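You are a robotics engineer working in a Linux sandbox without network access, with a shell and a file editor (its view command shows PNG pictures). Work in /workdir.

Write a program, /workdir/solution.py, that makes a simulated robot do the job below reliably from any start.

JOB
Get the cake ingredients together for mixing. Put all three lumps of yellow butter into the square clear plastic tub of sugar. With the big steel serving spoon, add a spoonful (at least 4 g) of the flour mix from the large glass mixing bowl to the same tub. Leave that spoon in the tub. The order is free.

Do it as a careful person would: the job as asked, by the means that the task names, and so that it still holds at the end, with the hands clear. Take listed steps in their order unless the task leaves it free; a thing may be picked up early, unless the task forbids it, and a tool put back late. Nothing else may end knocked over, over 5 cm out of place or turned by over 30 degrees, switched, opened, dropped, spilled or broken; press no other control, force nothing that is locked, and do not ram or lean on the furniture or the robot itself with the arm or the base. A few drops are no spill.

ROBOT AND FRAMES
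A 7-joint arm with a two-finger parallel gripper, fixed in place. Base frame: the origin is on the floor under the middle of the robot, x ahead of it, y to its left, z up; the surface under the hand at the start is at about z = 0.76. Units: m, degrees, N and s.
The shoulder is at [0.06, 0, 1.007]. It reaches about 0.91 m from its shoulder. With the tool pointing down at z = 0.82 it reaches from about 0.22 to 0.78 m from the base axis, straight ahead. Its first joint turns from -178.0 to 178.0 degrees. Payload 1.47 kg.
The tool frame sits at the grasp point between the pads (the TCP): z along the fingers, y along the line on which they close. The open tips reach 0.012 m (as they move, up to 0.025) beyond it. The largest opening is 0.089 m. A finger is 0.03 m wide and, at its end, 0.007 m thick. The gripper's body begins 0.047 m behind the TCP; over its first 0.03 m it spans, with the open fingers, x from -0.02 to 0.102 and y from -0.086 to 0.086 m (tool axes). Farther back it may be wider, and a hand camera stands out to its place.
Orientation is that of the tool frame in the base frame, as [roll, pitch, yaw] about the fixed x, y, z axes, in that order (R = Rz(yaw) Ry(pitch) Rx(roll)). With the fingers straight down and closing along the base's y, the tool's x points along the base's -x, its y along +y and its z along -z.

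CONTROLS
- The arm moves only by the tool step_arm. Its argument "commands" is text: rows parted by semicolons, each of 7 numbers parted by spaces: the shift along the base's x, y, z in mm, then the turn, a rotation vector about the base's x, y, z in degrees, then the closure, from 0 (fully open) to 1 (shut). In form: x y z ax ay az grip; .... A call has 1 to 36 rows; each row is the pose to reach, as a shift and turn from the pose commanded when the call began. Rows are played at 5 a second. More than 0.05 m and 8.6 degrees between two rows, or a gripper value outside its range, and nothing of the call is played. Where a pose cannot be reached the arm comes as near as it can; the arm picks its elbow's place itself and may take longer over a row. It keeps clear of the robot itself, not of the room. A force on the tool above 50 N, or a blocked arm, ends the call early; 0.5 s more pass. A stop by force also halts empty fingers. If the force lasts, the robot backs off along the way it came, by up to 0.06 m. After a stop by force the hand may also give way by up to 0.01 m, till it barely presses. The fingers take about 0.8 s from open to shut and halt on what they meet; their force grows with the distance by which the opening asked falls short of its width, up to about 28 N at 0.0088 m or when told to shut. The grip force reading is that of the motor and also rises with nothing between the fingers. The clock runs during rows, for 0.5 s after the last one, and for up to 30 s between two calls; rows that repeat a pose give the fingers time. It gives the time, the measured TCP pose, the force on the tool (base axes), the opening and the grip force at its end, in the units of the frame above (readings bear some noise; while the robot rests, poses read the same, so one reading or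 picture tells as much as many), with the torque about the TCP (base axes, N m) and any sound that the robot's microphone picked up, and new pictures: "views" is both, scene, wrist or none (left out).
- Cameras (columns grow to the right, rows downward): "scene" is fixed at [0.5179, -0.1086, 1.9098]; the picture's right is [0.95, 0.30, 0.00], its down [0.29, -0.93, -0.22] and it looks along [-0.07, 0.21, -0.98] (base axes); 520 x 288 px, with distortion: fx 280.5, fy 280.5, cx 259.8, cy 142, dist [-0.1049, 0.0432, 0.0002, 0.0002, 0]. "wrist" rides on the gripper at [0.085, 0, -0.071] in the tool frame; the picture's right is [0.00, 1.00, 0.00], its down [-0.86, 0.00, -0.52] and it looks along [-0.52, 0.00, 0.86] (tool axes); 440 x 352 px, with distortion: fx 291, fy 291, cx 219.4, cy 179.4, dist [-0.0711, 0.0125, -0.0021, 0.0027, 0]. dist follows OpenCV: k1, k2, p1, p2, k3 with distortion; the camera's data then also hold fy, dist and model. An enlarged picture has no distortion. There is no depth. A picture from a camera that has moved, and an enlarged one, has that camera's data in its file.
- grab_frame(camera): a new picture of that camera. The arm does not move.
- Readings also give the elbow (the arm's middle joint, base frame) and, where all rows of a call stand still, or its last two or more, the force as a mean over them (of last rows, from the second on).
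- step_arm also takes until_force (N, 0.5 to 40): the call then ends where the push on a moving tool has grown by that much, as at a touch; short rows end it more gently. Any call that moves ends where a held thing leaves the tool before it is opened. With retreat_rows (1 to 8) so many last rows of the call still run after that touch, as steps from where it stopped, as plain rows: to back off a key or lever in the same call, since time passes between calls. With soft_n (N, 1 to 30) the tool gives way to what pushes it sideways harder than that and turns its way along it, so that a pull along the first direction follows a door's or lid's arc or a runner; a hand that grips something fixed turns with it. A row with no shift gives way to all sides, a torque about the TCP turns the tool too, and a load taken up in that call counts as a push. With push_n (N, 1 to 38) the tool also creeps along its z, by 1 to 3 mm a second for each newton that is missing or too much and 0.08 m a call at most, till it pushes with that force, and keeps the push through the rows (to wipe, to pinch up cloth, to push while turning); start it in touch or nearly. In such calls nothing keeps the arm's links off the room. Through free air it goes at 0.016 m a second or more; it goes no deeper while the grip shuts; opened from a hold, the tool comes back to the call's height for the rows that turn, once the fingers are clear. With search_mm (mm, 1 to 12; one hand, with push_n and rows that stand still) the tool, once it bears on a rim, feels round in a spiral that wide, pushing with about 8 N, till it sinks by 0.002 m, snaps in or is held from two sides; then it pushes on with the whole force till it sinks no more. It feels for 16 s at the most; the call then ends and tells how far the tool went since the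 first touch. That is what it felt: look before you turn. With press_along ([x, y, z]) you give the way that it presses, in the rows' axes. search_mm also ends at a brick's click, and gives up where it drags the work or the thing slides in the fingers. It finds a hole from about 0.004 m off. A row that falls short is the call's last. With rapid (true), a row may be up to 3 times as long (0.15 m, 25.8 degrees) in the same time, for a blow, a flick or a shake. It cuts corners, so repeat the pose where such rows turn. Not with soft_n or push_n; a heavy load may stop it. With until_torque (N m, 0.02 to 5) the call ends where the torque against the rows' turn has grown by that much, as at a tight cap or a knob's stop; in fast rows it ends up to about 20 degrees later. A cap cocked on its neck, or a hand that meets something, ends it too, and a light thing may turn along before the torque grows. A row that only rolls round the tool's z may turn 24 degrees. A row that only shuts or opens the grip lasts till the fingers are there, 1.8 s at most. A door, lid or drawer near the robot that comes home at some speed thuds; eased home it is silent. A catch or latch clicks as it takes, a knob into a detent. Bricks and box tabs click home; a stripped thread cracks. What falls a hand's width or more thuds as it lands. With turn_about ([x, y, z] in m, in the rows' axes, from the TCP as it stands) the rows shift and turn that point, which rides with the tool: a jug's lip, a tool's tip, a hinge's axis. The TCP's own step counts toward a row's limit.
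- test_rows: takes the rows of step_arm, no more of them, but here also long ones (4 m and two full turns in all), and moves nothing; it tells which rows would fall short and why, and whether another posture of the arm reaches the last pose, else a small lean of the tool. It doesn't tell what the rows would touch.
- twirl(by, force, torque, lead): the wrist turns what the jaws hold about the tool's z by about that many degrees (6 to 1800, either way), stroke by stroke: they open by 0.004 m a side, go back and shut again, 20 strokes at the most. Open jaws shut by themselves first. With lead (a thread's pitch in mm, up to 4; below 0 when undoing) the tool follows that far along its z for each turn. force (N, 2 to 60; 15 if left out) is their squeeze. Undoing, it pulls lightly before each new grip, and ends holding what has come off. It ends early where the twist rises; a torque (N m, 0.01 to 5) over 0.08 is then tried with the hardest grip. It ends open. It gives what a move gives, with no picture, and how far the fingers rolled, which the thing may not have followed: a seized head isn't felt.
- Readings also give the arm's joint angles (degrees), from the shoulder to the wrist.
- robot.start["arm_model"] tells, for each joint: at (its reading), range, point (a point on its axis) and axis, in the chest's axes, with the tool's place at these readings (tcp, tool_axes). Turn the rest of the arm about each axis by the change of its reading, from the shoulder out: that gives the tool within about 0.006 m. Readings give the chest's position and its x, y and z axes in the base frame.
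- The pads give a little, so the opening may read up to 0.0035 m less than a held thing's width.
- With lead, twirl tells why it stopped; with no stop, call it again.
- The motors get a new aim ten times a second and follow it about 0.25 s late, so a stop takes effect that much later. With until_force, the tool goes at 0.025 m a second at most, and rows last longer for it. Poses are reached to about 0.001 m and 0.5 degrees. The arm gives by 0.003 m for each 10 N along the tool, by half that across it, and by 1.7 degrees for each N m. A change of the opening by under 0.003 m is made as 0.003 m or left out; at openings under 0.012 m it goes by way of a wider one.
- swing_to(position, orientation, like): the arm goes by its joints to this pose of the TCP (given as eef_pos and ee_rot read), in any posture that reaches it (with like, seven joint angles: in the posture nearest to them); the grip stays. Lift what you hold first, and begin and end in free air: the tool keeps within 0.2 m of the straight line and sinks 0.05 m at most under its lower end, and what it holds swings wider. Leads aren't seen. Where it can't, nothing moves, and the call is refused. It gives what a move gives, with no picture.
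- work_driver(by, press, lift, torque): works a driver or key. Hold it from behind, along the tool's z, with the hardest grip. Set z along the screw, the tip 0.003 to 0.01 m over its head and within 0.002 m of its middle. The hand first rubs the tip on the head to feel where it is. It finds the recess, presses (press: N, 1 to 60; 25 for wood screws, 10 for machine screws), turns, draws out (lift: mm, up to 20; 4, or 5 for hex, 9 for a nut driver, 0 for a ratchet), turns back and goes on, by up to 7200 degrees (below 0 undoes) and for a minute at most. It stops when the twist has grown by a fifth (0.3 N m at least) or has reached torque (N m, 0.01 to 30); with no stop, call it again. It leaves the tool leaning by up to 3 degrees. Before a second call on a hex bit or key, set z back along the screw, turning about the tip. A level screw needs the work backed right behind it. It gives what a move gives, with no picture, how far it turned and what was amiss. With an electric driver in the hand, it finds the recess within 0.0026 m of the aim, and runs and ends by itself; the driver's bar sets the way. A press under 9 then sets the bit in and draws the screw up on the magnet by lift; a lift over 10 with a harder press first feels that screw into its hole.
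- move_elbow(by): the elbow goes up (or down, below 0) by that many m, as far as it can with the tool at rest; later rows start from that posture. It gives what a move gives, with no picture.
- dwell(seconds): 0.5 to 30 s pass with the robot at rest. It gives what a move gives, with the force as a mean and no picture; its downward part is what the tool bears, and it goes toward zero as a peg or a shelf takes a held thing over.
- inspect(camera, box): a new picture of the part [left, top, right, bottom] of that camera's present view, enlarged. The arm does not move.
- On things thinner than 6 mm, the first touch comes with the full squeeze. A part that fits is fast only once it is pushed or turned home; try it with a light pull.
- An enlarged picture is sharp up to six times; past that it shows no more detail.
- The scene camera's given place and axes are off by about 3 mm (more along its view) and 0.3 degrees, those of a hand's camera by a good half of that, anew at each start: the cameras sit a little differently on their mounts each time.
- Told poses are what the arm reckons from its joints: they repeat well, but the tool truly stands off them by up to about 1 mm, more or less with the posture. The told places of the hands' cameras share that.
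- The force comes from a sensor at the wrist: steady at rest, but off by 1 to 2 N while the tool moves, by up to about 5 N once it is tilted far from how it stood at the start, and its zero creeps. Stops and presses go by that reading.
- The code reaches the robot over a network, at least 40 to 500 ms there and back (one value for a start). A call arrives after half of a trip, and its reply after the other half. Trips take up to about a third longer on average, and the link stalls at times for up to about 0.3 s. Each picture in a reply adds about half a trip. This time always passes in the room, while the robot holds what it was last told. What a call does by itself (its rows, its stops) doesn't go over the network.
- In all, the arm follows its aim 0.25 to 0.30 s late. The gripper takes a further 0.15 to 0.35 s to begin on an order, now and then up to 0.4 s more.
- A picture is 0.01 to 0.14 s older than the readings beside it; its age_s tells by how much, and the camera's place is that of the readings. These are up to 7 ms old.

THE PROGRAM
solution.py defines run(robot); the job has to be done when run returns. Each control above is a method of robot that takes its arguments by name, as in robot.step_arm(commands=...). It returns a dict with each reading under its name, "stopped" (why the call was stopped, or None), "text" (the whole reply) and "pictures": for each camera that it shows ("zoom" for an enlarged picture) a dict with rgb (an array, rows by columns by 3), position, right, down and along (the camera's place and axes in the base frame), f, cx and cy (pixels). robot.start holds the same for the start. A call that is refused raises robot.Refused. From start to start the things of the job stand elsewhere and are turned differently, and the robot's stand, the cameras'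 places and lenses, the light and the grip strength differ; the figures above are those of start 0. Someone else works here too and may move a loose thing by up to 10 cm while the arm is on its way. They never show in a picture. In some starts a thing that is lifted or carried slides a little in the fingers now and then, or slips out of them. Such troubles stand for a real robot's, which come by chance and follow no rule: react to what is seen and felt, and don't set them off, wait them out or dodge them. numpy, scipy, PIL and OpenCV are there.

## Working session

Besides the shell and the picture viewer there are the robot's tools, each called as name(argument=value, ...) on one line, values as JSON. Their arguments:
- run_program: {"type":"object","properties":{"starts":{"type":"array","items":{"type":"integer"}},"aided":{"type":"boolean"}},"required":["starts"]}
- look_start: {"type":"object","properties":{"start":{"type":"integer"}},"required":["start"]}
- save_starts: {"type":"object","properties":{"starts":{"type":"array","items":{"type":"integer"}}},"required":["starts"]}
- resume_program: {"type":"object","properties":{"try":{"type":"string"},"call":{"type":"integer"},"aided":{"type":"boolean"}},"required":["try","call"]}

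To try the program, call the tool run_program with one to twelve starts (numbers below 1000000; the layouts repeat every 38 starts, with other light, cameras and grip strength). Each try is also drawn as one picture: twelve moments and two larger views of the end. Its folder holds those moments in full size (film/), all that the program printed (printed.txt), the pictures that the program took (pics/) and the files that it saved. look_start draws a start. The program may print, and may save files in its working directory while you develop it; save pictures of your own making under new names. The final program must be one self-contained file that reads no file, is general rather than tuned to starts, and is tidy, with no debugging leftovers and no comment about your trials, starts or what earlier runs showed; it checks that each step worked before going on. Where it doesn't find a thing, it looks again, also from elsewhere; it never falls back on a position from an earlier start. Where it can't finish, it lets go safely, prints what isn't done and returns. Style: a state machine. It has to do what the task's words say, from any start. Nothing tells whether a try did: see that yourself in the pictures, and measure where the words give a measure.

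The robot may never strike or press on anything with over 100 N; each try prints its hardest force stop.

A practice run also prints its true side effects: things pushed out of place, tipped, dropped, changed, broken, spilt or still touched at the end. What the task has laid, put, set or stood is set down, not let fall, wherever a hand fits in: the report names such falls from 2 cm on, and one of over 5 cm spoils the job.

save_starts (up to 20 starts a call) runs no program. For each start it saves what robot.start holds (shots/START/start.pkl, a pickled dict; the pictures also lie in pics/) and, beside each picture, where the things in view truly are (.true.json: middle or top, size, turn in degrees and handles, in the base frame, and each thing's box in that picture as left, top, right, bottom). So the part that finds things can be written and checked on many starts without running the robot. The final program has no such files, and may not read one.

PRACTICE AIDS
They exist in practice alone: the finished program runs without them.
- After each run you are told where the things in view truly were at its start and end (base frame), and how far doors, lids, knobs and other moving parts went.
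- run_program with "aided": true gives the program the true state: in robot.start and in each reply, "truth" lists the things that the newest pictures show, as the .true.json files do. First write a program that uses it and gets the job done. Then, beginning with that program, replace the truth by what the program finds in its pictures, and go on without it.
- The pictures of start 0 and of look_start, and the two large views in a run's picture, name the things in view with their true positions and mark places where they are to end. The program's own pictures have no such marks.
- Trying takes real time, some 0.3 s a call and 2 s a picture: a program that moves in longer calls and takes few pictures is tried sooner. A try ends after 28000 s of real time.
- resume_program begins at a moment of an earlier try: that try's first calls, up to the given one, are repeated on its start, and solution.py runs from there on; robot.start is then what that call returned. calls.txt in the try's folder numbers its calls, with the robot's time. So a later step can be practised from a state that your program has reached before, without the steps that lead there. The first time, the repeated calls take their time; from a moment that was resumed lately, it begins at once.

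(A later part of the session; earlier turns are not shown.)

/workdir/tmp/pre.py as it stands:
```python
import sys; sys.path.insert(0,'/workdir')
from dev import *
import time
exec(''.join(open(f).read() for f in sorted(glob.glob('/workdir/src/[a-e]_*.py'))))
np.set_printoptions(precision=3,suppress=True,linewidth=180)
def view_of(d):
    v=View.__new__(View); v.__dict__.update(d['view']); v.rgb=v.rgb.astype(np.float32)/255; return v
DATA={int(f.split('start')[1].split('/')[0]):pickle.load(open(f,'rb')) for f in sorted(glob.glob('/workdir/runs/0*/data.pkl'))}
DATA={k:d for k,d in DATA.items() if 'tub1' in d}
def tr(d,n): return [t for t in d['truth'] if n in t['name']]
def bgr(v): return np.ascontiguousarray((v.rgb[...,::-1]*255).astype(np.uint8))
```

```bash
cd /workdir && cat src/c_view.py src/d_find.py
```

```text
# ---------------------------------------------------------------- seeing


class View:
    """A picture together with its camera."""

    def __init__(self, picture):
        self.rgb = picture["rgb"].astype(np.float32) / 255
        self.size = np.array(self.rgb.shape[1::-1])
        self.eye = np.array(picture["position"], float)
        self.axes = np.column_stack([picture["right"], picture["down"], picture["along"]])
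        self.f = picture["f"]
        self.matrix = np.array([[self.f, 0, picture["cx"]], [0, picture.get("fy", self.f), picture["cy"]], [0, 0, 1]])
        self.dist = np.array(picture.get("dist", np.zeros(5)), float)

    def project(self, points):
        local = (points - self.eye) @ self.axes
        depth = np.maximum(local[..., 2], 1e-3)
        x, y = np.clip(local[..., 0] / depth, -1.5, 1.5), np.clip(local[..., 1] / depth, -1.5, 1.5)
        k1, k2, p1, p2, k3 = self.dist
        r2 = x * x + y * y
        gain = 1 + r2 * (k1 + r2 * (k2 + r2 * k3))
        bent = np.stack([x * gain + 2 * p1 * x * y + p2 * (r2 + 2 * x * x),
                         y * gain + 2 * p2 * x * y + p1 * (r2 + 2 * y * y)], -1)
        return bent * np.diag(self.matrix)[:2] + self.matrix[:2, 2]

    def rays(self, pixels):
        flat = cv2.undistortPoints(np.reshape(pixels, (-1, 1, 2)).astype(float), self.matrix, self.dist)[:, 0]
        return normalised(np.column_stack([flat, np.ones(len(flat))]) @ self.axes.T)

    def at_level(self, pixel, z):
        ray = self.rays(pixel)[0]
        return self.eye + ray * (z - self.eye[2]) / min(ray[2], -1e-3)

    def contains(self, pixels, border=0):
        return ((pixels >= border) & (pixels <= self.size - 1 - border)).all(-1)

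    def sample(self, image, points, outside=0.0):
        """Values of a one-channel image, of this picture's size, where it shows the points."""
        pixels = self.project(points)
        flat = pixels.reshape(-1, 2).T[::-1]
        return ndimage.map_coordinates(image, flat, np.float32, order=1, cval=outside).reshape(pixels.shape[:-1])

    def smooth(self, sigma=0.8):
        return cv2.GaussianBlur(self.rgb, (0, 0), sigma)


class Plan:
    """A square, level map round a centre, on to which pictures are laid."""

    def __init__(self, centre, radius, step):
        self.step = step
        ticks = np.arange(-round(radius / step), round(radius / step) + 1) * step
        x, y = np.meshgrid(ticks, ticks)
        self.points = at_height(centre, 0) + np.stack([x, y, np.zeros_like(x)], -1)

    def lay(self, view, image, z):
        pixels = view.project(self.points + z * UP).astype(np.float32)
        return cv2.remap(image.astype(np.float32), pixels, None, cv2.INTER_LINEAR)

    def mean_over(self, image, offsets):
        """For each place, the mean of the map at these offsets from it."""
        cells = np.round(offsets[:, :2] / self.step).astype(int)
        half = np.abs(cells).max()
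        kernel = np.zeros((2 * half + 1, 2 * half + 1), np.float32)
        np.add.at(kernel, (cells[:, 1] + half, cells[:, 0] + half), 1 / len(cells))
        return cv2.filter2D(image.astype(np.float32), -1, kernel, borderType=cv2.BORDER_CONSTANT)

    def peaks(self, score, spacing, least):
        """Row and column of the local maxima within reach, the highest first."""
        top = (score == ndimage.maximum_filter(score, int(2 * spacing / self.step))) & (score > least)
        top &= np.linalg.norm(self.points, axis=-1) < REACH
        return sorted(map(tuple, np.argwhere(top)), key=lambda cell: -score[cell])


def disc(radius):
    return cv2.getStructuringElement(cv2.MORPH_ELLIPSE, (2 * int(round(radius)) + 1,) * 2)


def rings(*radii):
    return np.vstack([radius * toward(np.arange(0, 360, 6)) for radius in radii])


def ramp(values, low, high):
    return np.clip((values - low) / (high - low), 0, 1).astype(np.float32)


def climb(score, first, steps):
    """The values near the first ones that give the highest score, and that score."""
    simplex = np.vstack([np.zeros(len(first)), np.eye(len(first))])
    fit = minimize(lambda x: -score(first + x * steps), simplex[0], method="Nelder-Mead",
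                   options={"initial_simplex": simplex, "xatol": 0.05, "fatol": 0.002})
    return first + fit.x * steps, -fit.fun


def hue(rgb):
    """From 0 for red to 1 for yellow; neither shade nor sheen changes it."""
    red, green, blue = np.moveaxis(rgb, -1, 0)
    return (green - blue) / np.maximum(red - blue, 0.02)


def wood_mask(rgb):
    red, blue, tone = rgb[..., 0], rgb[..., 2], hue(rgb)
    return (red - blue > 0.13 * red + 0.02) & (tone > 0.1) & (tone < 0.62) & (red > 0.2)


def yellowness(rgb):
    """How much yellower than the wood a pixel is: about 0.12 for butter, also where it is overexposed."""
    red, green, blue = np.moveaxis(rgb, -1, 0)
    wood = wood_mask(rgb) & (red < 0.98)
    table = np.median(hue(rgb)[wood]) if wood.mean() > 0.02 else 0.36
    pale = ((red > 0.92 * green) & (red > blue)) * ramp(blue / (green + 0.01), 0.3, 0.45)
    blown = ramp(np.minimum(red, green), 0.93, 0.98) * ramp(green - blue, 0.0, 0.04)
    return np.maximum(pale * (green - blue - table * (red - blue)) / (red + 0.1), 0.13 * blown).astype(np.float32)


def butter_mask(rgb):
    """Pixels that are yellow, or so bright that no colour is left."""
    return (yellowness(rgb) > 0.05) | ((rgb[..., :2].min(-1) > 0.9) & (rgb[..., 1] > rgb[..., 2] - 0.01))


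def greyness(rgb):
    """Near 1 for flour, sugar and steel; near 0 for wood and for dark or coloured things."""
    spread = (rgb.max(-1) - rgb.min(-1)) / (rgb.max(-1) + 0.02)
    return ramp(spread, 0.45, 0.25) * ramp(rgb.max(-1), 0.2, 0.3)


def likely_places(view, hidden):
    """Places in the scene picture that look like lumps, like the tub and like the bowl, the likeliest first."""
    plan = Plan(np.zeros(2), REACH + 0.1, 0.005)

    def ranked(score, z, spacing, least):
        places = [at_height(plan.points[cell], z) for cell in plan.peaks(score, spacing, least)]
        return [place for place in places if not hidden(place)]

    rgb = plan.lay(view, view.rgb, TABLE + 0.026)
    yellow, around = yellowness(rgb), rings(0.04, 0.048)
    wood = wood_mask(rgb) & (yellow < 0.06)
    wood_around = plan.mean_over(wood, around)
    core = cv2.blur(cv2.erode(rgb[..., 1], disc(1)), (3, 3))
    brighter = core * wood_around / (plan.mean_over(rgb[..., 1] * wood, around) + 0.01)
    lump = cv2.GaussianBlur(yellow, (0, 0), 1.4) - np.maximum(plan.mean_over(yellow, around), 0)
    lump *= ramp(wood_around, 0.2, 0.8) * ramp(brighter, 1.0, 1.5)

    rgb = plan.lay(view, view.rgb, TABLE + 0.07)
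    cool = ramp(rgb[..., 2] / (rgb[..., 0] + 0.02), 0.3, 0.9) * ramp(rgb[..., 2] / (rgb[..., 0] + 0.02), 1.4, 1.2)
    around = rings(0.1, 0.11)
    tub = plan.mean_over(cool, rings(0.015, 0.03, 0.045)) - plan.mean_over(cool, around)
    tub *= plan.mean_over(wood_mask(rgb), around) * plan.mean_over(greyness(rgb), rings(0.015, 0.03, 0.045))

    rgb = plan.lay(view, view.rgb, FLOUR)
    flour = greyness(rgb) * (rgb[..., 0] > 0.93 * rgb.max(-1))
    bowl = plan.mean_over(flour, rings(0.02, 0.04, 0.06, 0.075)) ** 2 - plan.mean_over(flour, rings(0.125, 0.14))
    return ranked(lump, TABLE + 0.024, 0.022, 0.03), ranked(tub, TUB_RIM, 0.07, 0.03), ranked(bowl, FLOUR, 0.1, 0.3)


def find_tub(view, near, radius):
    """The tub within the radius of a place, found by the outer edge of its pale rim; None if it is not there."""
    lip, half = TUB_RIM - 0.005, 0.0642
    rgb = view.smooth()
    blue = np.log(rgb[..., 2] + 0.1)
    coolness = np.log(rgb[..., 2] + 0.1) - np.log(rgb[..., 0] + 0.1)

    def share(values, band=0.0015):
        middle = np.array([values[0], values[1], values[3]])
        on, out = (middle + Tub.outline(values[2], half + side * band) for side in (-1, 1))
        brighter = np.tanh((view.sample(blue, on, np.nan) - view.sample(blue, out, np.nan)) / 0.3)
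        pale = ramp(np.abs(view.sample(coolness, on) - 0.03), 0.45, 0.25)
        return np.mean(np.nan_to_num(brighter * pale)) - ((values[3] - lip) / 0.03) ** 2

    plan = Plan(near, radius + 0.09, 0.002)
    laid, yaws = plan.lay(view, np.clip(blue, -1.2, 0) + np.clip(coolness, -0.6, 0.1), lip), np.arange(0, 90, 6)
    scores = np.array([plan.mean_over(laid, Tub.outline(yaw, half - 0.003))
                       - plan.mean_over(laid, Tub.outline(yaw, half + 0.003)) for yaw in yaws])
    within = np.linalg.norm((plan.points - near)[..., :2], axis=-1) < radius
    starts = [np.array([*plan.points[cell][:2], yaws[scores[(..., *cell)].argmax()], lip])
              for cell in plan.peaks(scores.max(0) * within, 0.008, 0.0)[:15]]
    if not starts:
        return None
    steps = np.array([0.002, 0.002, 3, 0.003])
    rough, _ = climb(lambda values: share(values, 0.003), max(starts, key=lambda values: share(values, 0.003)), steps)
    values, score = climb(share, rough, steps / 2)
    return Tub(at_height(values, TUB_RIM), wrap(values[2], 90)) if score > 0.42 else None


def find_lumps(view, z=TABLE + 0.024):
    """Sightings of everything with a lump's colour, size and shape whose middle is at about this height."""
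    rgb = view.smooth(0.7)
    yellow = yellowness(rgb)
    mask = ndimage.binary_fill_holes(ndimage.binary_opening(butter_mask(rgb), disc(1)))
    depth = ndimage.distance_transform_edt(mask)
    labels, _ = ndimage.label(mask)
    found = []
    for label, box in enumerate(ndimage.find_objects(labels), 1):
        blob = labels[box] == label
        corner = np.array([box[1].start, box[0].start])
        place = view.at_level(corner + np.array(blob.shape[::-1]) / 2, z)
        scale = view.f / ((place - view.eye) @ view.axes[:, 2])
        thickest = depth[box][blob].max()
        if not 0.011 < thickest / scale < 0.04:
            continue
        cores, count = ndimage.label(blob & (depth[box] > 0.7 * thickest))
        owner = cores[tuple(ndimage.distance_transform_edt(cores == 0, return_indices=True)[1])]
        for core in range(1, count + 1):
            part = np.pad(blob & (owner == core), 1).astype(np.uint8)
            part = cv2.morphologyEx(part, cv2.MORPH_OPEN, disc(0.4 * thickest))[1:-1, 1:-1] > 0
            pixels = np.argwhere(part)[:, ::-1] + corner
            if not 0.0007 < len(pixels) / scale**2 < 0.0042 or np.mean(yellow[box][part] > 0.075) < 0.3:
                continue
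            outline = cv2.convexHull(pixels.astype(np.int32))[:, 0]
            if len(pixels) > 0.85 * cv2.contourArea(outline):
                found.append(Sighting(view, outline, view.at_level(pixels.mean(0), z)))
    return found


@dataclass
class Sighting:
    """A lump's outline in one picture."""

    view: View
    outline: np.ndarray
    centre: np.ndarray

    def planes(self):
        """Outward normals of planes through the camera that touch the outline."""
        rays = self.view.rays(self.outline)
        middle = normalised(rays.mean(0))
        first = normalised(np.cross(middle, self.view.axes[:, 1]))
        sideways = toward(np.arange(0, 360, 12))[:, :2] @ np.array([first, np.cross(middle, first)])
        spread = (rays / (rays @ middle)[:, None]) @ sideways.T
        whole = self.view.contains(self.outline[spread.argmax(0)], border=2)
        return normalised(sideways - np.outer(spread.max(0) + 0.5 / self.view.f, middle))[whole]

    def lump(self):
        """The rounded block on the table that touches these planes; it is taken to be about as tall as long."""
        normals = self.planes()

        def block(values):
            height = 1.08 * max(values[3:])
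            return Lump(at_height(values, TABLE + height), 1000 * values[2], (*values[3:], height))

        def misses(values):
            guess = block(values)
            gaps = normals @ (guess.centre - self.view.eye) + guess.extent(normals)
            return 1000 * np.r_[gaps, 0.2 * (values[3:] - 0.021)]

        fits = [least_squares(misses, [*self.centre[:2], yaw / 1000, 0.023, 0.019], loss="soft_l1", x_scale=0.001)
                for yaw in (0, 45, 90, 135)]
        return block(min(fits, key=lambda fit: fit.cost).x)


def find_bowl(view, near, radius):
    """The likeliest middle of the glass bowl's rim within the radius of a place, and how well it fits."""
    rgb = view.smooth()
    blue = np.log(rgb[..., 2] + 0.1)

    def share(values, band):
        on, out = (values + rings(BOWL_RADIUS + side * band) for side in (-1, 1))
        step = view.sample(blue, on, np.nan) - view.sample(blue, out, np.nan)
        return np.mean(np.nan_to_num(np.tanh(step / 0.15))) - ((values[2] - BOWL_RIM) / 0.03) ** 2

    plan = Plan(near, radius + 0.12, 0.002)
    laid = plan.lay(view, np.clip(blue, -1.2, 0), BOWL_RIM)
    scores = plan.mean_over(laid, rings(BOWL_RADIUS - 0.003)) - plan.mean_over(laid, rings(BOWL_RADIUS + 0.003))
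    within = np.linalg.norm((plan.points - near)[..., :2], axis=-1) < radius
    starts = [at_height(plan.points[cell], BOWL_RIM) for cell in plan.peaks(scores * within, 0.006, 0.0)[:15]]
    rough = max(starts + [at_height(near, BOWL_RIM)], key=lambda values: share(values, 0.003))
    values, score = climb(lambda values: share(values, 0.002), rough, np.full(3, 0.002))
    return at_height(values, BOWL_RIM), score


class Handle:
    """Tells how well the spoon's handle, a pale strip that widens toward its end, fits a picture."""

    STATIONS = np.arange(-0.03, 0.115, 0.005)

    def __init__(self, view):
        self.view = view
        self.blue = np.log(view.smooth(0.7)[..., 2] + 0.1)

    def shade(self, points):
        return self.view.sample(self.blue, points, np.nan)

    def sides(self, spoon, stations=STATIONS, shifts=np.zeros(3)):
        """How much paler it is than what lies on both sides; one value for each shift of the spoon."""
        half = spoon.half_width(stations)
        across = np.vstack([np.outer([-0.6, -0.3, 0, 0.3, 0.6], half), half + 0.0012, -half - 0.0012])
        shades = self.shade(shifts[..., None, None, :] + spoon.point(stations, across))
        steps = shades[..., :5, :].mean(-2, keepdims=True) - shades[..., 5:, :]
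        return np.nan_to_num(np.tanh(steps / 0.3)).mean((-2, -1))

    def match(self, spoon):
        across = np.array([[-0.003], [0], [0.003]])
        before, beyond = (self.shade(spoon.point(spoon.END - 0.001 + side * np.arange(0.001, 0.008, 0.001), across))
                          for side in (-1, 1))
        return 0.8 * self.sides(spoon) + 0.2 * np.nan_to_num(np.tanh((before.mean() - beyond.mean()) / 0.6))


def find_spoon(view, middle, radius=BOWL_RADIUS - 0.003, floor=TABLE + 0.006):
    """The likeliest spoon that stands in a vessel with its handle on the rim, and how well it fits."""
    handle = Handle(view)

    def resting(values):
        return Spoon.resting(middle, radius, floor, *values)

    guesses = []
    for heading in range(0, 360, 3):
        offsets = np.arange(-0.03, 0.031, 0.002)
        scores = handle.sides(resting((heading, 0, 0.07)), handle.STATIONS[:-4:2], np.outer(offsets, toward(heading + 90)))
        guesses.append((scores.max(), heading, offsets[scores.argmax()]))
    starts = [np.array([heading, offset, station]) for _, heading, offset in sorted(guesses)[-4:]
              for station in np.arange(0.02, 0.105, 0.004)]
    first = max(starts, key=lambda values: handle.match(resting(values)))
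    values, score = climb(lambda values: handle.match(resting(values)), first, np.array([2, 0.002, 0.003]))
    return resting(values), score


def find_load(view, pose):
    """How the held spoon sits in the fingers if it carries flour; None if its head shows bare.

    Between the fingers the head mirrors the shaded foot of a heap, as a dark band right behind the bright neck.
    """
    shade = np.log(view.smooth(0.7).max(-1) + 0.05)
    across = np.arange(-0.004, 0.0041, 0.001)[:, None, None] + np.array([[-0.002], [0], [0.002]])

    def darkening(hold):
        neck, band = (view.sample(shade, hold.spoon(pose).point(np.arange(*stations, 0.002), across), np.nan)
                      for stations in ((-0.046, -0.028), (-0.062, -0.05)))
        return np.nan_to_num(neck.mean((1, 2), keepdims=True) - band).mean((1, 2)).max()

    hold = max(map(SpoonHold, np.arange(-4, 38, 0.5)), key=darkening)
    return hold if darkening(hold) > 0.55 else None


def shows_butter(view, lump):
    """Whether the picture shows butter where the lump should be."""
    core = lump.centre + 0.55 * (lump.surface() - lump.centre)
    return view.sample(butter_mask(view.smooth()).astype(np.float32), core).mean() > 0.8


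def butter_in(view, tub):
    """Places on the tub's floor that the picture shows covered with butter, one for each 0.25 square cm."""
    places = tub.spot(0, 0, SUGAR + 0.028) + grid(*[np.arange(-0.07, 0.071, 0.005)] * 2, [0])
    places = places[tub.outside_wall(places) < 0.004]
    return places[view.sample(yellowness(view.smooth(1.5)), places) > 0.06]


def clutter(view, but_for=None):
    """Where the picture shows anything but smooth wood and the one given lump, with a margin."""
    rgb = view.smooth()
    logs = np.log(rgb + 0.1)
    edges = np.hypot(cv2.Sobel(logs, -1, 1, 0), cv2.Sobel(logs, -1, 0, 1)).max(-1) / 8
    taken = (~wood_mask(rgb) | (edges > 0.07) | (yellowness(rgb) > 0.06)).astype(np.uint8)
    margin = 0.005 * view.f / (view.eye[2] - TABLE)
    if but_for is not None:
        outline = cv2.convexHull(view.project(but_for.surface()).astype(np.int32))
        cv2.fillConvexPoly(taken, outline, 0)
        cv2.polylines(taken, [outline], True, 0, int(2 * margin) + 4)
    return cv2.dilate(cv2.morphologyEx(taken, cv2.MORPH_CLOSE, disc(2 * margin)), disc(margin)).astype(np.float32)
```

```bash
cd /workdir && cat devsrc/shim.py devsrc/spoon_only.py tmp/plan_test.py tmp/ed.py tmp/show.py build.sh
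```

```text
# ---- practice shim
import builtins, traceback, time as _time, functools
_log=open('log.txt','w')
def log(*a): builtins.print(*a,file=_log,flush=True)
def print(*a): log('!!',*a); builtins.print(*a)
np.set_printoptions(precision=3,suppress=True,linewidth=200)
class Spy:
    def __init__(s,robot): s.r=robot; s.n=0; s.start=robot.start; s.Refused=robot.Refused; s.truth=robot.start.get('truth')
    def __getattr__(s,name):
        def call(**kw):
            s.n+=1; r=getattr(s.r,name)(**kw)
            if 'eef_pos' in r and name!='grab_frame':
                ask=f" ask {(1-float(kw['commands'].split()[-1]))*OPENING:.4f}" if 'commands' in kw else ''
                log(f"  {s.n} {name} t{r['time']} p{r['eef_pos']} rot{r['ee_rot']} F{r.get('mean force',r['ft_force']) if name=='dwell' else r['ft_force']}{' M%s'%r['moment'] if name=='dwell' else ''} gap {r['finger_gap']} sq {r['grasp_force']}{ask} q{np.round(r['joint angles']).astype(int).tolist()}",(r['stopped'] or '').split(';')[0])
            else: log(f"  {s.n} {name} {kw.get('camera','')}")
            for line in r['text'].split('\n'):
                if any(w in line for w in ('sound','short','thud','heard')): log('     >>',line)
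            if r.get('truth') and r.get('pictures'):
                s.truth=r['truth']
                log('     T',' | '.join(f"{t['name'].split()[-1]} {t['centre']} y{t.get('yaw')} t{t.get('tilt')}" for t in r['truth'] if any(w in t['name'] for w in ('butter piece','plastic tub','serving spoon'))))
                sp=[t for t in r['truth'] if 'serving spoon' in t['name']]; job=s.job
                if sp and job.hold is not None:
                    ps=job.arm.pose; t=sp[0]
                    log('     H',(1000*ps.to_tool(np.array(t['centre']))).round(1),'pitch %.0f'%(t['tilt']-ps.lean),'yaw %.0f'%wrap(t['yaw']+180-ps.heading),'tilt',t['tilt'],'| believed',(1000*ps.to_tool(job.hold.spoon(ps).centre)).round(1),job.hold)
            return r
        return call
def _wrap(name,fn):
    @functools.wraps(fn)
    def state(self):
        log('STATE',name,'cpu %.1f'%_time.process_time())
        nxt=fn(self)
        log('   ->',{'survey':lambda:(self.tub,self.bowl,self.target,len(self.butter)),'size_up_lump':lambda:(self.lump,self.grip),'carry_lump':lambda:self.tub,'carry_spoon':lambda:(self.tub,self.hold),'scoop':lambda:self.hold,'level_spoon':lambda:self.hold,'size_up_spoon':lambda:(self.bowl,self.spoon),'grip_spoon':lambda:self.hold,'pour':lambda:self.flour_in}.get(name,lambda:'')())
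        return nxt
    return state
for _n in 'survey search size_up_lump grip_lump carry_lump release_lump size_up_spoon grip_spoon scoop level_spoon carry_spoon pour refill leave_spoon check recover give_up'.split():
    if hasattr(Job,_n): setattr(Job,_n,_wrap(_n,getattr(Job,_n)))
SETUP=lambda job:None
def run(robot):
    try:
        spy=Spy(robot); spy.job=Job(spy); SETUP(spy.job); spy.job.run()
    except Exception: traceback.print_exc(file=_log); _log.flush(); builtins.print('CRASH')

def SETUP(job): job.lumps_in=3
exec(open('/workdir/tmp/pre.py').read())
for s in range(38):
    st=start(s); m=Kinematics(st); T=truth(s); g=lambda n:[t for t in T if n in t['name']][0]
    bowl=at_height(g('bowl')['centre'],BOWL_RIM); tub=Tub(at_height(g('tub')['centre'],TUB_RIM),g('tub')['yaw'])
    sp=Spoon(np.array(g('spoon')['centre']),wrap(g('spoon')['yaw']+180),33.)
    t0=time.time()
    hold,pose=plan_spoon_grip(m,sp); dig=plan_dig(m,hold,pose); out=f"{s} rb {level_gap(bowl,m.shoulder):.2f} rt {level_gap(tub.centre,m.shoulder):.2f} pitch {hold.pitch}"
    for more in (4,14,24):
        h=SpoonHold(hold.pitch+more)
        try:
            hd=plan_heading(m,h,bowl,tub,np.zeros((0,3))); tl=lambda ps:max(round(h.spoon(p).tilt) for p in ps)
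            rest=plan_spoon_rest(m,tub,h,hd); r=h.spoon(rest)
            out+=f" | +{more} turn {wrap(hd-m.azimuth(tub.centre)):4.0f} tilts {tl(plan_turn(m,h,dig[-1],bowl,hd))} {tl(plan_carry(m,h,over_bowl(m,bowl),tub,hd)):2d} pl {tl(plan_plunge(m,h,bowl,sp.heading))} rest {r.tilt:.0f} z{r.point(Spoon.TIP)[2]:.3f}"
        except Trouble as e: out+=f' | +{more} {e}'
    print(out,'%.1fs'%(time.time()-t0))
def sub(path, old, new):
    s=open(path).read(); assert s.count(old)==1,(path,old,s.count(old)); open(path,'w').write(s.replace(old,new))
def between(path, a, b, new):
    s=open(path).read(); i=s.index(a); j=s.index(b,i) if b else len(s); open(path,'w').write(s[:i]+new+s[j:])
A,B,C,D,P,J=['/workdir/src/'+n for n in ('a_base.py','b_arm.py','c_view.py','d_find.py','e_plan.py','f_job.py')]
import sys,re
av=[x for x in sys.argv if x!="-q"]; run=av[1]; a=int(av[2]) if len(av)>2 else 0; b=int(av[3]) if len(av)>3 else 10**9
n=0; last={}
for l in open(f'runs/{run}/log.txt'):
    l=l.rstrip()
    m=re.match(r'  (\d+) (\w+)',l)
    if m: n=int(m[1])
    if not a<=n<=b: continue
    if m and m[2] in('inspect',): continue
    if l.startswith('     T'):
        items=l[7:].split(' | '); new=[i for i in items if i not in last]; last.update({i:1 for i in items})
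        if new: print('     T',' | '.join(new))
        continue
    l=re.sub(r'np\.float64\((-?\d+\.?\d{0,3})\d*(e-\d+)?\)',r'\1',l).replace('array','').replace('step_arm ','').replace('centre=','').replace('heading','h')
    l=re.sub(r' cpu [\d.]+','',l); l=re.sub(r'(\.\d{3})\d+',r'\1',l)
    if '-q' not in sys.argv: l=re.sub(r' q\[.*?\]','',l)
    if l.strip()=='->': continue
    print(l[:230])
#!/bin/bash
# build.sh [dev files...]: core pieces, then any dev pieces
cd /workdir
cat src/*.py "$@" | python3 -c "import sys; print(sys.stdin.read().rstrip())" > solution.py
python3 -m py_compile solution.py && wc -l solution.py
```

```bash
cd /workdir && ./build.sh devsrc/shim.py devsrc/spoon_only.py && python3 tmp/plan_test.py
```

```text
1454 solution.py
0 rb 0.60 rt 0.56 pitch 8 | +4 turn   45 tilts 14  2 pl 42 rest 54 z0.775 | +14 turn   45 tilts 17  2 pl 42 rest 52 z0.775 | +24 turn -135 tilts 26  2 pl 42 rest 50 z0.775 3.1s
1 rb 0.61 rt 0.55 pitch 8 | +4 turn   22 tilts 14  2 pl 42 rest 54 z0.775 | +14 turn  112 tilts 17  2 pl 42 rest 52 z0.775 | +24 turn  112 tilts 26  2 pl 42 rest 50 z0.775 3.0s
2 rb 0.61 rt 0.48 pitch 8 | +4 turn -101 tilts 14  2 pl 42 rest 54 z0.775 | +14 turn -101 tilts 17  2 pl 42 rest 52 z0.775 | +24 turn   79 tilts 26  2 pl 42 rest 50 z0.775 2.5s
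3 rb 0.61 rt 0.50 pitch 8 | +4 turn -106 tilts 14  2 pl 42 rest 54 z0.775 | +14 turn -106 tilts 17  2 pl 42 rest 52 z0.775 | +24 turn -106 tilts 29  2 pl 42 rest 50 z0.775 3.0s
4 rb 0.60 rt 0.44 pitch 8 | +4 turn  -79 tilts 14  2 pl 42 rest 54 z0.775 | +14 turn  101 tilts 17  2 pl 42 rest 52 z0.775 | +24 turn  101 tilts 26  2 pl 42 rest 50 z0.775 2.9s
5 rb 0.64 rt 0.51 pitch 8 | +4 turn -113 tilts 17  2 pl 42 rest 54 z0.775 | +14 turn -113 tilts 26  2 pl 42 rest 52 z0.775 | +24 turn -113 tilts 35  2 pl 42 rest 50 z0.775 3.6s
6 rb 0.65 rt 0.47 pitch 8 | +4 turn -149 tilts 17  2 pl 42 rest 54 z0.775 | +14 turn -149 tilts 26  2 pl 42 rest 52 z0.775 | +24 turn -149 tilts 35  2 pl 42 rest 50 z0.775 3.9s
7 rb 0.61 rt 0.45 pitch 8 | +4 turn   66 tilts 14  2 pl 42 rest 54 z0.775 | +14 turn   66 tilts 17  2 pl 42 rest 52 z0.775 | +24 turn   66 tilts 26  2 pl 42 rest 50 z0.775 3.1s
8 rb 0.60 rt 0.45 pitch 8 | +4 turn  -84 tilts 14  2 pl 42 rest 54 z0.775 | +14 turn   96 tilts 17  2 pl 42 rest 52 z0.775 | +24 turn   96 tilts 26  2 pl 42 rest 50 z0.775 3.2s
9 rb 0.65 rt 0.41 pitch 8 | +4 turn -109 tilts 17  2 pl 42 rest 54 z0.775 | +14 turn -109 tilts 26  2 pl 42 rest 52 z0.775 | +24 turn -109 tilts 35  2 pl 42 rest 50 z0.775 5.0s
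10 rb 0.64 rt 0.47 pitch 8 | +4 turn -104 tilts 17  2 pl 42 rest 54 z0.775 | +14 turn -104 tilts 26  2 pl 42 rest 52 z0.775 | +24 turn -104 tilts 35  2 pl 42 rest 50 z0.775 3.4s
11 rb 0.60 rt 0.61 pitch 8 | +4 turn  -86 tilts 14  2 pl 42 rest 54 z0.775 | +14 turn   94 tilts 17  2 pl 42 rest 52 z0.775 | +24 turn   94 tilts 26  2 pl 42 rest 50 z0.775 4.5s
12 rb 0.61 rt 0.55 pitch 8 | +4 turn  -90 tilts 14  2 pl 42 rest 54 z0.775 | +14 turn  -90 tilts 17  2 pl 42 rest 52 z0.775 | +24 turn  -90 tilts 29  2 pl 42 rest 50 z0.775 3.5s
13 rb 0.61 rt 0.54 pitch 8 | +4 turn   20 tilts 14  2 pl 42 rest 54 z0.775 | +14 turn  110 tilts 17  2 pl 42 rest 52 z0.775 | +24 turn  110 tilts 26  2 pl 42 rest 50 z0.775 2.9s
14 rb 0.65 rt 0.49 pitch 6 | +4 turn   64 tilts 14  2 pl 42 rest 54 z0.776 | +14 turn   64 tilts 26  2 pl 42 rest 52 z0.775 | +24 turn   64 tilts 35  2 pl 42 rest 50 z0.775 2.7s
15 rb 0.65 rt 0.43 pitch 6 | +4 turn -103 tilts 17  2 pl 42 rest 54 z0.776 | +14 turn -103 tilts 26  2 pl 42 rest 52 z0.775 | +24 turn -103 tilts 35  2 pl 42 rest 50 z0.775 3.7s
16 rb 0.61 rt 0.37 pitch 8 | +4 turn  -70 tilts 14  2 pl 42 rest 54 z0.775 | +14 turn  110 tilts 17  2 pl 42 rest 52 z0.775 | +24 turn  110 tilts 26  2 pl 42 rest 50 z0.775 3.2s
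17 rb 0.60 rt 0.55 pitch 8 | +4 turn   52 tilts 14  2 pl 42 rest 54 z0.775 | +14 turn   52 tilts 17  2 pl 42 rest 52 z0.775 | +24 turn -128 tilts 26  2 pl 42 rest 50 z0.775 4.0s
18 rb 0.61 rt 0.54 pitch 8 | +4 turn   32 tilts 14  2 pl 42 rest 54 z0.775 | +14 turn -148 tilts 17  2 pl 42 rest 52 z0.775 | +24 turn -148 tilts 29  2 pl 42 rest 50 z0.775 4.3s
19 rb 0.61 rt 0.39 pitch 8 | +4 turn   52 tilts 14  2 pl 42 rest 54 z0.775 | +14 turn   52 tilts 17  2 pl 42 rest 52 z0.775 | +24 turn   52 tilts 26  2 pl 42 rest 50 z0.775 3.8s
20 rb 0.59 rt 0.46 pitch 8 | +4 turn   35 tilts 14  2 pl 42 rest 54 z0.775 | +14 turn   35 tilts 17  2 pl 42 rest 52 z0.775 | +24 turn -145 tilts 26  2 pl 42 rest 50 z0.775 3.5s
21 rb 0.65 rt 0.48 pitch 6 | +4 turn  115 tilts 14  2 pl 42 rest 54 z0.776 | +14 turn  115 tilts 26  2 pl 42 rest 52 z0.775 | +24 turn  115 tilts 35  2 pl 42 rest 50 z0.775 4.4s
22 rb 0.65 rt 0.48 pitch 8 | +4 turn   39 tilts 14  2 pl 42 rest 54 z0.775 | +14 turn -141 tilts 26  2 pl 42 rest 52 z0.775 | +24 turn -141 tilts 38  2 pl 42 rest 50 z0.775 4.3s
23 rb 0.59 rt 0.57 pitch 8 | +4 turn   51 tilts 14  2 pl 42 rest 54 z0.775 | +14 turn -129 tilts 17  2 pl 42 rest 52 z0.775 | +24 turn -129 tilts 26  2 pl 42 rest 50 z0.775 3.3s
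24 rb 0.61 rt 0.55 pitch 8 | +4 turn  -73 tilts 14  2 pl 42 rest 54 z0.775 | +14 turn  107 tilts 17  2 pl 42 rest 52 z0.775 | +24 turn  107 tilts 26  2 pl 42 rest 50 z0.775 2.8s
25 rb 0.60 rt 0.46 pitch 8 | +4 turn   32 tilts 14  2 pl 42 rest 54 z0.775 | +14 turn   32 tilts 17  2 pl 42 rest 52 z0.775 | +24 turn -148 tilts 26  2 pl 42 rest 50 z0.775 2.9s
26 rb 0.60 rt 0.58 pitch 8 | +4 turn   29 tilts 14  2 pl 42 rest 54 z0.775 | +14 turn  119 tilts 17  2 pl 42 rest 52 z0.775 | +24 turn  119 tilts 26  2 pl 42 rest 50 z0.775 3.0s
27 rb 0.60 rt 0.38 pitch 8 | +4 turn   29 tilts 14  2 pl 42 rest 54 z0.775 | +14 turn   29 tilts 17  2 pl 42 rest 52 z0.775 | +24 turn  119 tilts 26  2 pl 42 rest 50 z0.775 2.5s
28 rb 0.59 rt 0.59 pitch 8 | +4 turn  -54 tilts 14  2 pl 42 rest 54 z0.775 | +14 turn  -54 tilts 17 14 pl 42 rest 52 z0.775 | +24 turn -144 tilts 26  2 pl 42 rest 50 z0.775 4.7s
29 rb 0.59 rt 0.55 pitch 8 | +4 turn  -98 tilts 14  2 pl 42 rest 54 z0.775 | +14 turn  -98 tilts 17  2 pl 42 rest 52 z0.775 | +24 turn  -98 tilts 26  2 pl 42 rest 50 z0.775 3.8s
30 rb 0.65 rt 0.43 pitch 6 | +4 turn  -82 tilts 17  2 pl 42 rest 54 z0.776 | +14 turn   98 tilts 26  2 pl 42 rest 52 z0.775 | +24 turn   98 tilts 35  2 pl 42 rest 50 z0.775 2.9s
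31 rb 0.66 rt 0.67 pitch 4 | +4 turn   41 tilts 14 23 pl 42 rest 56 z0.776 | +14 turn   41 tilts 26 32 pl 42 rest 52 z0.775 | +24 no way was found to bring the spoon to the tub 6.2s
32 rb 0.65 rt 0.54 pitch 8 | +4 turn   43 tilts 17  2 pl 42 rest 54 z0.775 | +14 turn -137 tilts 26  2 pl 42 rest 52 z0.775 | +24 turn -137 tilts 35  2 pl 45 rest 50 z0.775 3.9s
33 rb 0.60 rt 0.51 pitch 8 | +4 turn   24 tilts 14  2 pl 42 rest 54 z0.775 | +14 turn   24 tilts 17  2 pl 42 rest 52 z0.775 | +24 turn  114 tilts 26  2 pl 42 rest 50 z0.775 2.5s
34 rb 0.65 rt 0.63 pitch 8 | +4 turn   54 tilts 17 14 pl 42 rest 54 z0.775 | +14 turn   54 tilts 26 23 pl 42 rest 52 z0.775 | +24 no way was found to bring the spoon to the tub 3.4s
35 rb 0.63 rt 0.41 pitch 8 | +4 turn -120 tilts 14  2 pl 42 rest 54 z0.775 | +14 turn -120 tilts 23  2 pl 42 rest 52 z0.775 | +24 turn -120 tilts 32  2 pl 42 rest 50 z0.775 2.8s
36 rb 0.60 rt 0.40 pitch 8 | +4 turn  -85 tilts 14  2 pl 42 rest 54 z0.775 | +14 turn  -85 tilts 17  2 pl 42 rest 52 z0.775 | +24 turn   95 tilts 26  2 pl 42 rest 50 z0.775 2.2s
37 rb 0.66 rt 0.65 pitch 6 | +4 turn  -69 tilts 17 11 pl 42 rest 54 z0.776 | +14 turn  -69 tilts 26 26 pl 42 rest 52 z0.775 | +24 no way was found to bring the spoon to the tub 4.2s
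```

run_program(starts=[5,13,15,17,28,31,34,37], aided=true)

```text
start 5: the program ran to its end; ended at 161 s after 72 calls; force stops 0; side effects: none; picture: runs/020_start5/film.png
truly, at the start (base frame, m): butter piece middle [0.671, 0.375, 0.784], turned -32.0 degrees; clear plastic tub middle [0.531, 0.201, 0.831], turned -45.0 degrees; butter piece middle [0.729, 0.296, 0.789], turned -2.0 degrees; butter piece middle [0.585, 0.582, 0.782], turned 121.0 degrees; steel serving spoon middle [0.752, -0.01, 0.833], turned -173.0 degrees; large glass mixing bowl middle [0.704, -0.017, 0.813], turned -90.0 degrees
truly, at the end (base frame, m): butter piece middle [0.671, 0.375, 0.784], turned -32.0 degrees; clear plastic tub middle [0.531, 0.201, 0.831], turned -45.0 degrees; butter piece middle [0.729, 0.296, 0.789], turned -2.0 degrees; butter piece middle [0.585, 0.582, 0.782], turned 121.0 degrees; steel serving spoon middle [0.784, -0.008, 0.845], turned -173.0 degrees; large glass mixing bowl middle [0.704, -0.017, 0.813], turned -90.0 degrees
truly, parts that move: salt mill plunger slides from 0 (shut) to 16 (open) mm: -0 at the start, -0 to -0 on the way, -0 at the end
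carry_spoon: the tub is not under the spoon
carry_spoon: the tub is not under the spoon
carry_spoon: the tub is not under the spoon
carry_spoon: the tub is not under the spoon
carry_spoon: the tub is not under the spoon
refill: no flour shows on the spoon
Not done. Not known to be in the tub: a spoonful of flour, the spoon.

start 13: the program ran to its end; ended at 59 s after 27 calls; force stops 0; side effects: none; picture: runs/020_start13/film.png
truly, at the start (base frame, m): butter piece middle [0.473, 0.265, 0.784], turned 78.0 degrees; clear plastic tub middle [0.588, 0.134, 0.831], turned -11.0 degrees; butter piece middle [0.654, 0.342, 0.789], turned 81.0 degrees; butter piece middle [0.584, 0.249, 0.782], turned -118.0 degrees; steel serving spoon middle [0.702, -0.11, 0.833], turned -173.0 degrees; large glass mixing bowl middle [0.654, -0.117, 0.813], turned -90.0 degrees
truly, at the end (base frame, m): butter piece middle [0.473, 0.265, 0.784], turned 78.0 degrees; clear plastic tub middle [0.588, 0.134, 0.831], turned -11.0 degrees; butter piece middle [0.654, 0.342, 0.789], turned 81.0 degrees; butter piece middle [0.584, 0.249, 0.782], turned -118.0 degrees; steel serving spoon middle [0.616, 0.152, 0.861], turned -145.0 degrees; large glass mixing bowl middle [0.654, -0.117, 0.813], turned -90.0 degrees; salt mill plunger middle [0.718, 0.3, 0.878], slid to -0.0 (shut 0.0, open 0.016); steel salt mill middle [0.718, 0.3, 0.812], turned -90.0 degrees; baking powder lid middle [0.794, -0.048, 0.857], turned -105.0 degrees; strawberry middle [0.776, 0.21, 0.781], turned 8.0 degrees; strawberry middle [0.797, 0.178, 0.78], turned -134.0 degrees; strawberry middle [0.817, 0.164, 0.788], turned -168.0 degrees; strawberry middle [0.794, 0.228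, 0.784], turned 71.0 degrees; strawberry middle [0.807, 0.251, 0.797], turned -40.0 degrees; strawberry middle [0.78, 0.254, 0.781], turned 33.0 degrees; strawberry middle [0.814, 0.199, 0.784], turned -62.0 degrees
truly, parts that move: salt mill plunger slides from 0 (shut) to 16 (open) mm: -0 at the start, -0 to -0 on the way, -0 at the end
Done: the butter, a spoonful of flour and the spoon are in the tub.

start 15: the program ran to its end; ended at 64 s after 28 calls; force stops 0; side effects: none; picture: runs/020_start15/film.png
truly, at the start (base frame, m): butter piece middle [0.645, 0.403, 0.784], turned -92.0 degrees; clear plastic tub middle [0.487, 0.063, 0.831], turned 130.0 degrees; butter piece middle [0.612, 0.336, 0.789], turned 28.0 degrees; butter piece middle [0.499, 0.211, 0.782], turned 108.0 degrees; steel serving spoon middle [0.752, -0.11, 0.833], turned -173.0 degrees; large glass mixing bowl middle [0.704, -0.117, 0.813], turned -90.0 degrees
truly, at the end (base frame, m): butter piece middle [0.645, 0.403, 0.784], turned -92.0 degrees; clear plastic tub middle [0.487, 0.063, 0.831], turned 130.0 degrees; butter piece middle [0.612, 0.336, 0.789], turned 28.0 degrees; butter piece middle [0.499, 0.211, 0.782], turned 108.0 degrees; steel serving spoon middle [0.485, 0.033, 0.861], turned 84.0 degrees; large glass mixing bowl middle [0.704, -0.117, 0.813], turned -90.0 degrees; salt mill plunger middle [0.768, 0.301, 0.878], slid to -0.0 (shut 0.0, open 0.016); baking powder lid middle [0.844, -0.048, 0.857], turned -105.0 degrees
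truly, parts that move: salt mill plunger slides from 0 (shut) to 16 (open) mm: -0 at the start, -0 to -0 on the way, -0 at the end
Done: the butter, a spoonful of flour and the spoon are in the tub.

start 17: the program ran to its end; ended at 92 s after 33 calls; force stops 0; side effects: none; picture: runs/020_start17/film.png
truly, at the start (base frame, m): butter piece middle [0.341, 0.314, 0.784], turned -88.0 degrees; clear plastic tub middle [0.579, 0.17, 0.831], turned -65.0 degrees; butter piece middle [0.553, 0.472, 0.789], turned -165.0 degrees; butter piece middle [0.656, 0.386, 0.782], turned 165.0 degrees; steel serving spoon middle [0.702, -0.06, 0.833], turned -173.0 degrees; large glass mixing bowl middle [0.654, -0.067, 0.813], turned -90.0 degrees
truly, at the end (base frame, m): butter piece middle [0.341, 0.314, 0.784], turned -88.0 degrees; clear plastic tub middle [0.579, 0.17, 0.831], turned -65.0 degrees; butter piece middle [0.553, 0.472, 0.789], turned -165.0 degrees; butter piece middle [0.656, 0.386, 0.782], turned 165.0 degrees; steel serving spoon middle [0.723, -0.057, 0.84], turned -172.0 degrees; large glass mixing bowl middle [0.654, -0.067, 0.813], turned -90.0 degrees
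refill: no flour shows on the spoon
Not done. Not known to be in the tub: a spoonful of flour, the spoon.

start 28: the program ran to its end; ended at 61 s after 29 calls; force stops 0; side effects: none; picture: runs/020_start28/film.png
truly, at the start (base frame, m): butter piece middle [0.45, 0.432, 0.784], turned -29.0 degrees; clear plastic tub middle [0.603, 0.242, 0.831], turned -165.0 degrees; butter piece middle [0.545, 0.559, 0.789], turned 76.0 degrees; butter piece middle [0.628, 0.484, 0.782], turned -174.0 degrees; steel serving spoon middle [0.702, -0.01, 0.833], turned -173.0 degrees; large glass mixing bowl middle [0.654, -0.017, 0.813], turned -90.0 degrees
truly, at the end (base frame, m): butter piece middle [0.45, 0.432, 0.784], turned -29.0 degrees; clear plastic tub middle [0.603, 0.242, 0.831], turned -165.0 degrees; butter piece middle [0.545, 0.559, 0.789], turned 76.0 degrees; butter piece middle [0.628, 0.484, 0.782], turned -174.0 degrees; steel serving spoon middle [0.628, 0.226, 0.861], turned 151.0 degrees; large glass mixing bowl middle [0.654, -0.017, 0.813], turned -90.0 degrees; salt mill plunger middle [0.718, 0.4, 0.878], slid to -0.0 (shut 0.0, open 0.016); steel salt mill middle [0.718, 0.4, 0.812], turned -90.0 degrees; baking powder lid middle [0.794, 0.052, 0.857], turned -105.0 degrees; strawberry middle [0.776, 0.31, 0.781], turned 8.0 degrees; strawberry middle [0.797, 0.278, 0.78], turned -134.0 degrees; strawberry middle [0.817, 0.264, 0.788], turned -168.0 degrees; strawberry middle [0.794, 0.328, 0.784], turned 71.0 degrees; strawberry middle [0.807, 0.351, 0.797], turned -40.0 degrees; strawberry middle [0.827, 0.325, 0.804], turned 44.0 degrees; strawberry middle [0.78, 0.354, 0.781], turned 33.0 degrees
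truly, parts that move: salt mill plunger slides from 0 (shut) to 16 (open) mm: -0 at the start, -0 to -0 on the way, -0 at the end
Done: the butter, a spoonful of flour and the spoon are in the tub.

start 31: the program ran to its end; ended at 60 s after 26 calls; force stops 0; side effects: none; picture: runs/020_start31/film.png
truly, at the start (base frame, m): butter piece middle [0.123, 0.603, 0.784], turned 51.0 degrees; clear plastic tub middle [0.345, 0.61, 0.831], turned -29.0 degrees; butter piece middle [0.016, 0.876, 0.789], turned -89.0 degrees; butter piece middle [0.076, 0.556, 0.782], turned -152.0 degrees; steel serving spoon middle [0.539, 0.525, 0.833], turned -128.0 degrees; large glass mixing bowl middle [0.51, 0.486, 0.813], turned -45.0 degrees
truly, at the end (base frame, m): butter piece middle [0.123, 0.603, 0.784], turned 51.0 degrees; clear plastic tub middle [0.345, 0.61, 0.831], turned -29.0 degrees; butter piece middle [0.016, 0.876, 0.789], turned -89.0 degrees; butter piece middle [0.076, 0.556, 0.782], turned -152.0 degrees; steel serving spoon middle [0.337, 0.639, 0.862], turned -73.0 degrees; large glass mixing bowl middle [0.51, 0.486, 0.813], turned -45.0 degrees; salt mill plunger middle [0.259, 0.826, 0.878], slid to -0.0 (shut 0.0, open 0.016); baking powder lid middle [0.56, 0.634, 0.857], turned -60.0 degrees; white baking powder tub middle [0.56, 0.634, 0.81], turned -60.0 degrees; steel salt mill middle [0.259, 0.826, 0.812], turned -45.0 degrees; gold butter wrapper middle [0.493, 0.707, 0.788], turned -67.0 degrees; strawberry middle [0.364, 0.803, 0.781], turned 53.0 degrees; strawberry middle [0.426, 0.8, 0.788], turned -123.0 degrees; strawberry middle [0.402, 0.795, 0.78], turned -89.0 degrees; strawberry middle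 [0.399, 0.823, 0.784], turned -17.0 degrees; strawberry middle [0.365, 0.829, 0.784], turned 116.0 degrees
truly, parts that move: salt mill plunger slides from 0 (shut) to 16 (open) mm: -0 at the start, -0 to -0 on the way, -0 at the end
Done: the butter, a spoonful of flour and the spoon are in the tub.

start 34: the program ran to its end; ended at 253 s after 142 calls; force stops 0; side effects: none; picture: runs/020_start34/film.png
truly, at the start (base frame, m): butter piece middle [0.598, 0.402, 0.784], turned -29.0 degrees; clear plastic tub middle [0.678, 0.144, 0.831], turned 112.0 degrees; butter piece middle [0.602, 0.478, 0.789], turned 23.0 degrees; butter piece middle [0.596, 0.299, 0.782], turned 64.0 degrees; steel serving spoon middle [0.752, -0.06, 0.833], turned -173.0 degrees; large glass mixing bowl middle [0.704, -0.067, 0.813], turned -90.0 degrees
truly, at the end (base frame, m): butter piece middle [0.598, 0.402, 0.784], turned -29.0 degrees; clear plastic tub middle [0.678, 0.144, 0.831], turned 112.0 degrees; butter piece middle [0.602, 0.478, 0.789], turned 23.0 degrees; butter piece middle [0.596, 0.299, 0.782], turned 64.0 degrees; steel serving spoon middle [0.755, -0.062, 0.839], turned -174.0 degrees; large glass mixing bowl middle [0.704, -0.067, 0.813], turned -90.0 degrees
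truly, parts that move: salt mill plunger slides from 0 (shut) to 16 (open) mm: -0 at the start, -0 to -0 on the way, -0 at the end
carry_spoon: the tub is not under the spoon
carry_spoon: the tub is not under the spoon
carry_spoon: the tub is not under the spoon
carry_spoon: the tub is not under the spoon
carry_spoon: the tub is not under the spoon
carry_spoon: the tub is not under the spoon
carry_spoon: the tub is not under the spoon
carry_spoon: the tub is not under the spoon
carry_spoon: the tub is not under the spoon
carry_spoon: the tub is not under the spoon
carry_spoon: the tub is not under the spoon
carry_spoon: the tub is not under the spoon
carry_spoon: the tub is not under the spoon
carry_spoon: the tub is not under the spoon
carry_spoon: the tub is not under the spoon
carry_spoon: the tub is not under the spoon
Not done. Not known to be in the tub: a spoonful of flour, the spoon.

start 37: the program ran to its end; ended at 63 s after 27 calls; force stops 0; side effects: none; picture: runs/020_start37/film.png
truly, at the start (base frame, m): butter piece middle [0.435, -0.626, 0.784], turned 59.0 degrees; clear plastic tub middle [0.219, -0.635, 0.831], turned 170.0 degrees; butter piece middle [0.634, -0.611, 0.789], turned 170.0 degrees; butter piece middle [0.367, -0.638, 0.782], turned 93.0 degrees; steel serving spoon middle [-0.01, -0.702, 0.833], turned 97.0 degrees; large glass mixing bowl middle [-0.017, -0.654, 0.813], turned 180.0 degrees
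truly, at the end (base frame, m): butter piece middle [0.435, -0.626, 0.784], turned 59.0 degrees; clear plastic tub middle [0.219, -0.635, 0.831], turned 170.0 degrees; butter piece middle [0.634, -0.611, 0.789], turned 170.0 degrees; butter piece middle [0.367, -0.638, 0.782], turned 93.0 degrees; steel serving spoon middle [0.193, -0.652, 0.865], turned 34.0 degrees; large glass mixing bowl middle [-0.017, -0.654, 0.813], turned 180.0 degrees; salt mill plunger middle [0.4, -0.718, 0.878], slid to -0.0 (shut 0.0, open 0.016); baking powder lid middle [0.051, -0.794, 0.857], turned 165.0 degrees; steel salt mill middle [0.4, -0.718, 0.812], turned 180.0 degrees; strawberry middle [0.31, -0.776, 0.781], turned -82.0 degrees; strawberry middle [0.277, -0.797, 0.78], turned 136.0 degrees; strawberry middle [0.264, -0.817, 0.788], turned 102.0 degrees; strawberry middle [0.328, -0.794, 0.784], turned -19.0 degrees; strawberry middle [0.325, -0.827, 0.804], turned -46.0 degrees; strawberry middle [0.299, -0.814, 0.784], turned -152.0 degrees; strawberry middle [0.29, -0.848, 0.804], turned 162.0 degrees
truly, parts that move: salt mill plunger slides from 0 (shut) to 16 (open) mm: -0 at the start, -0 to -0 on the way, -0 at the end
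Done: the butter, a spoonful of flour and the spoon are in the tub.
```

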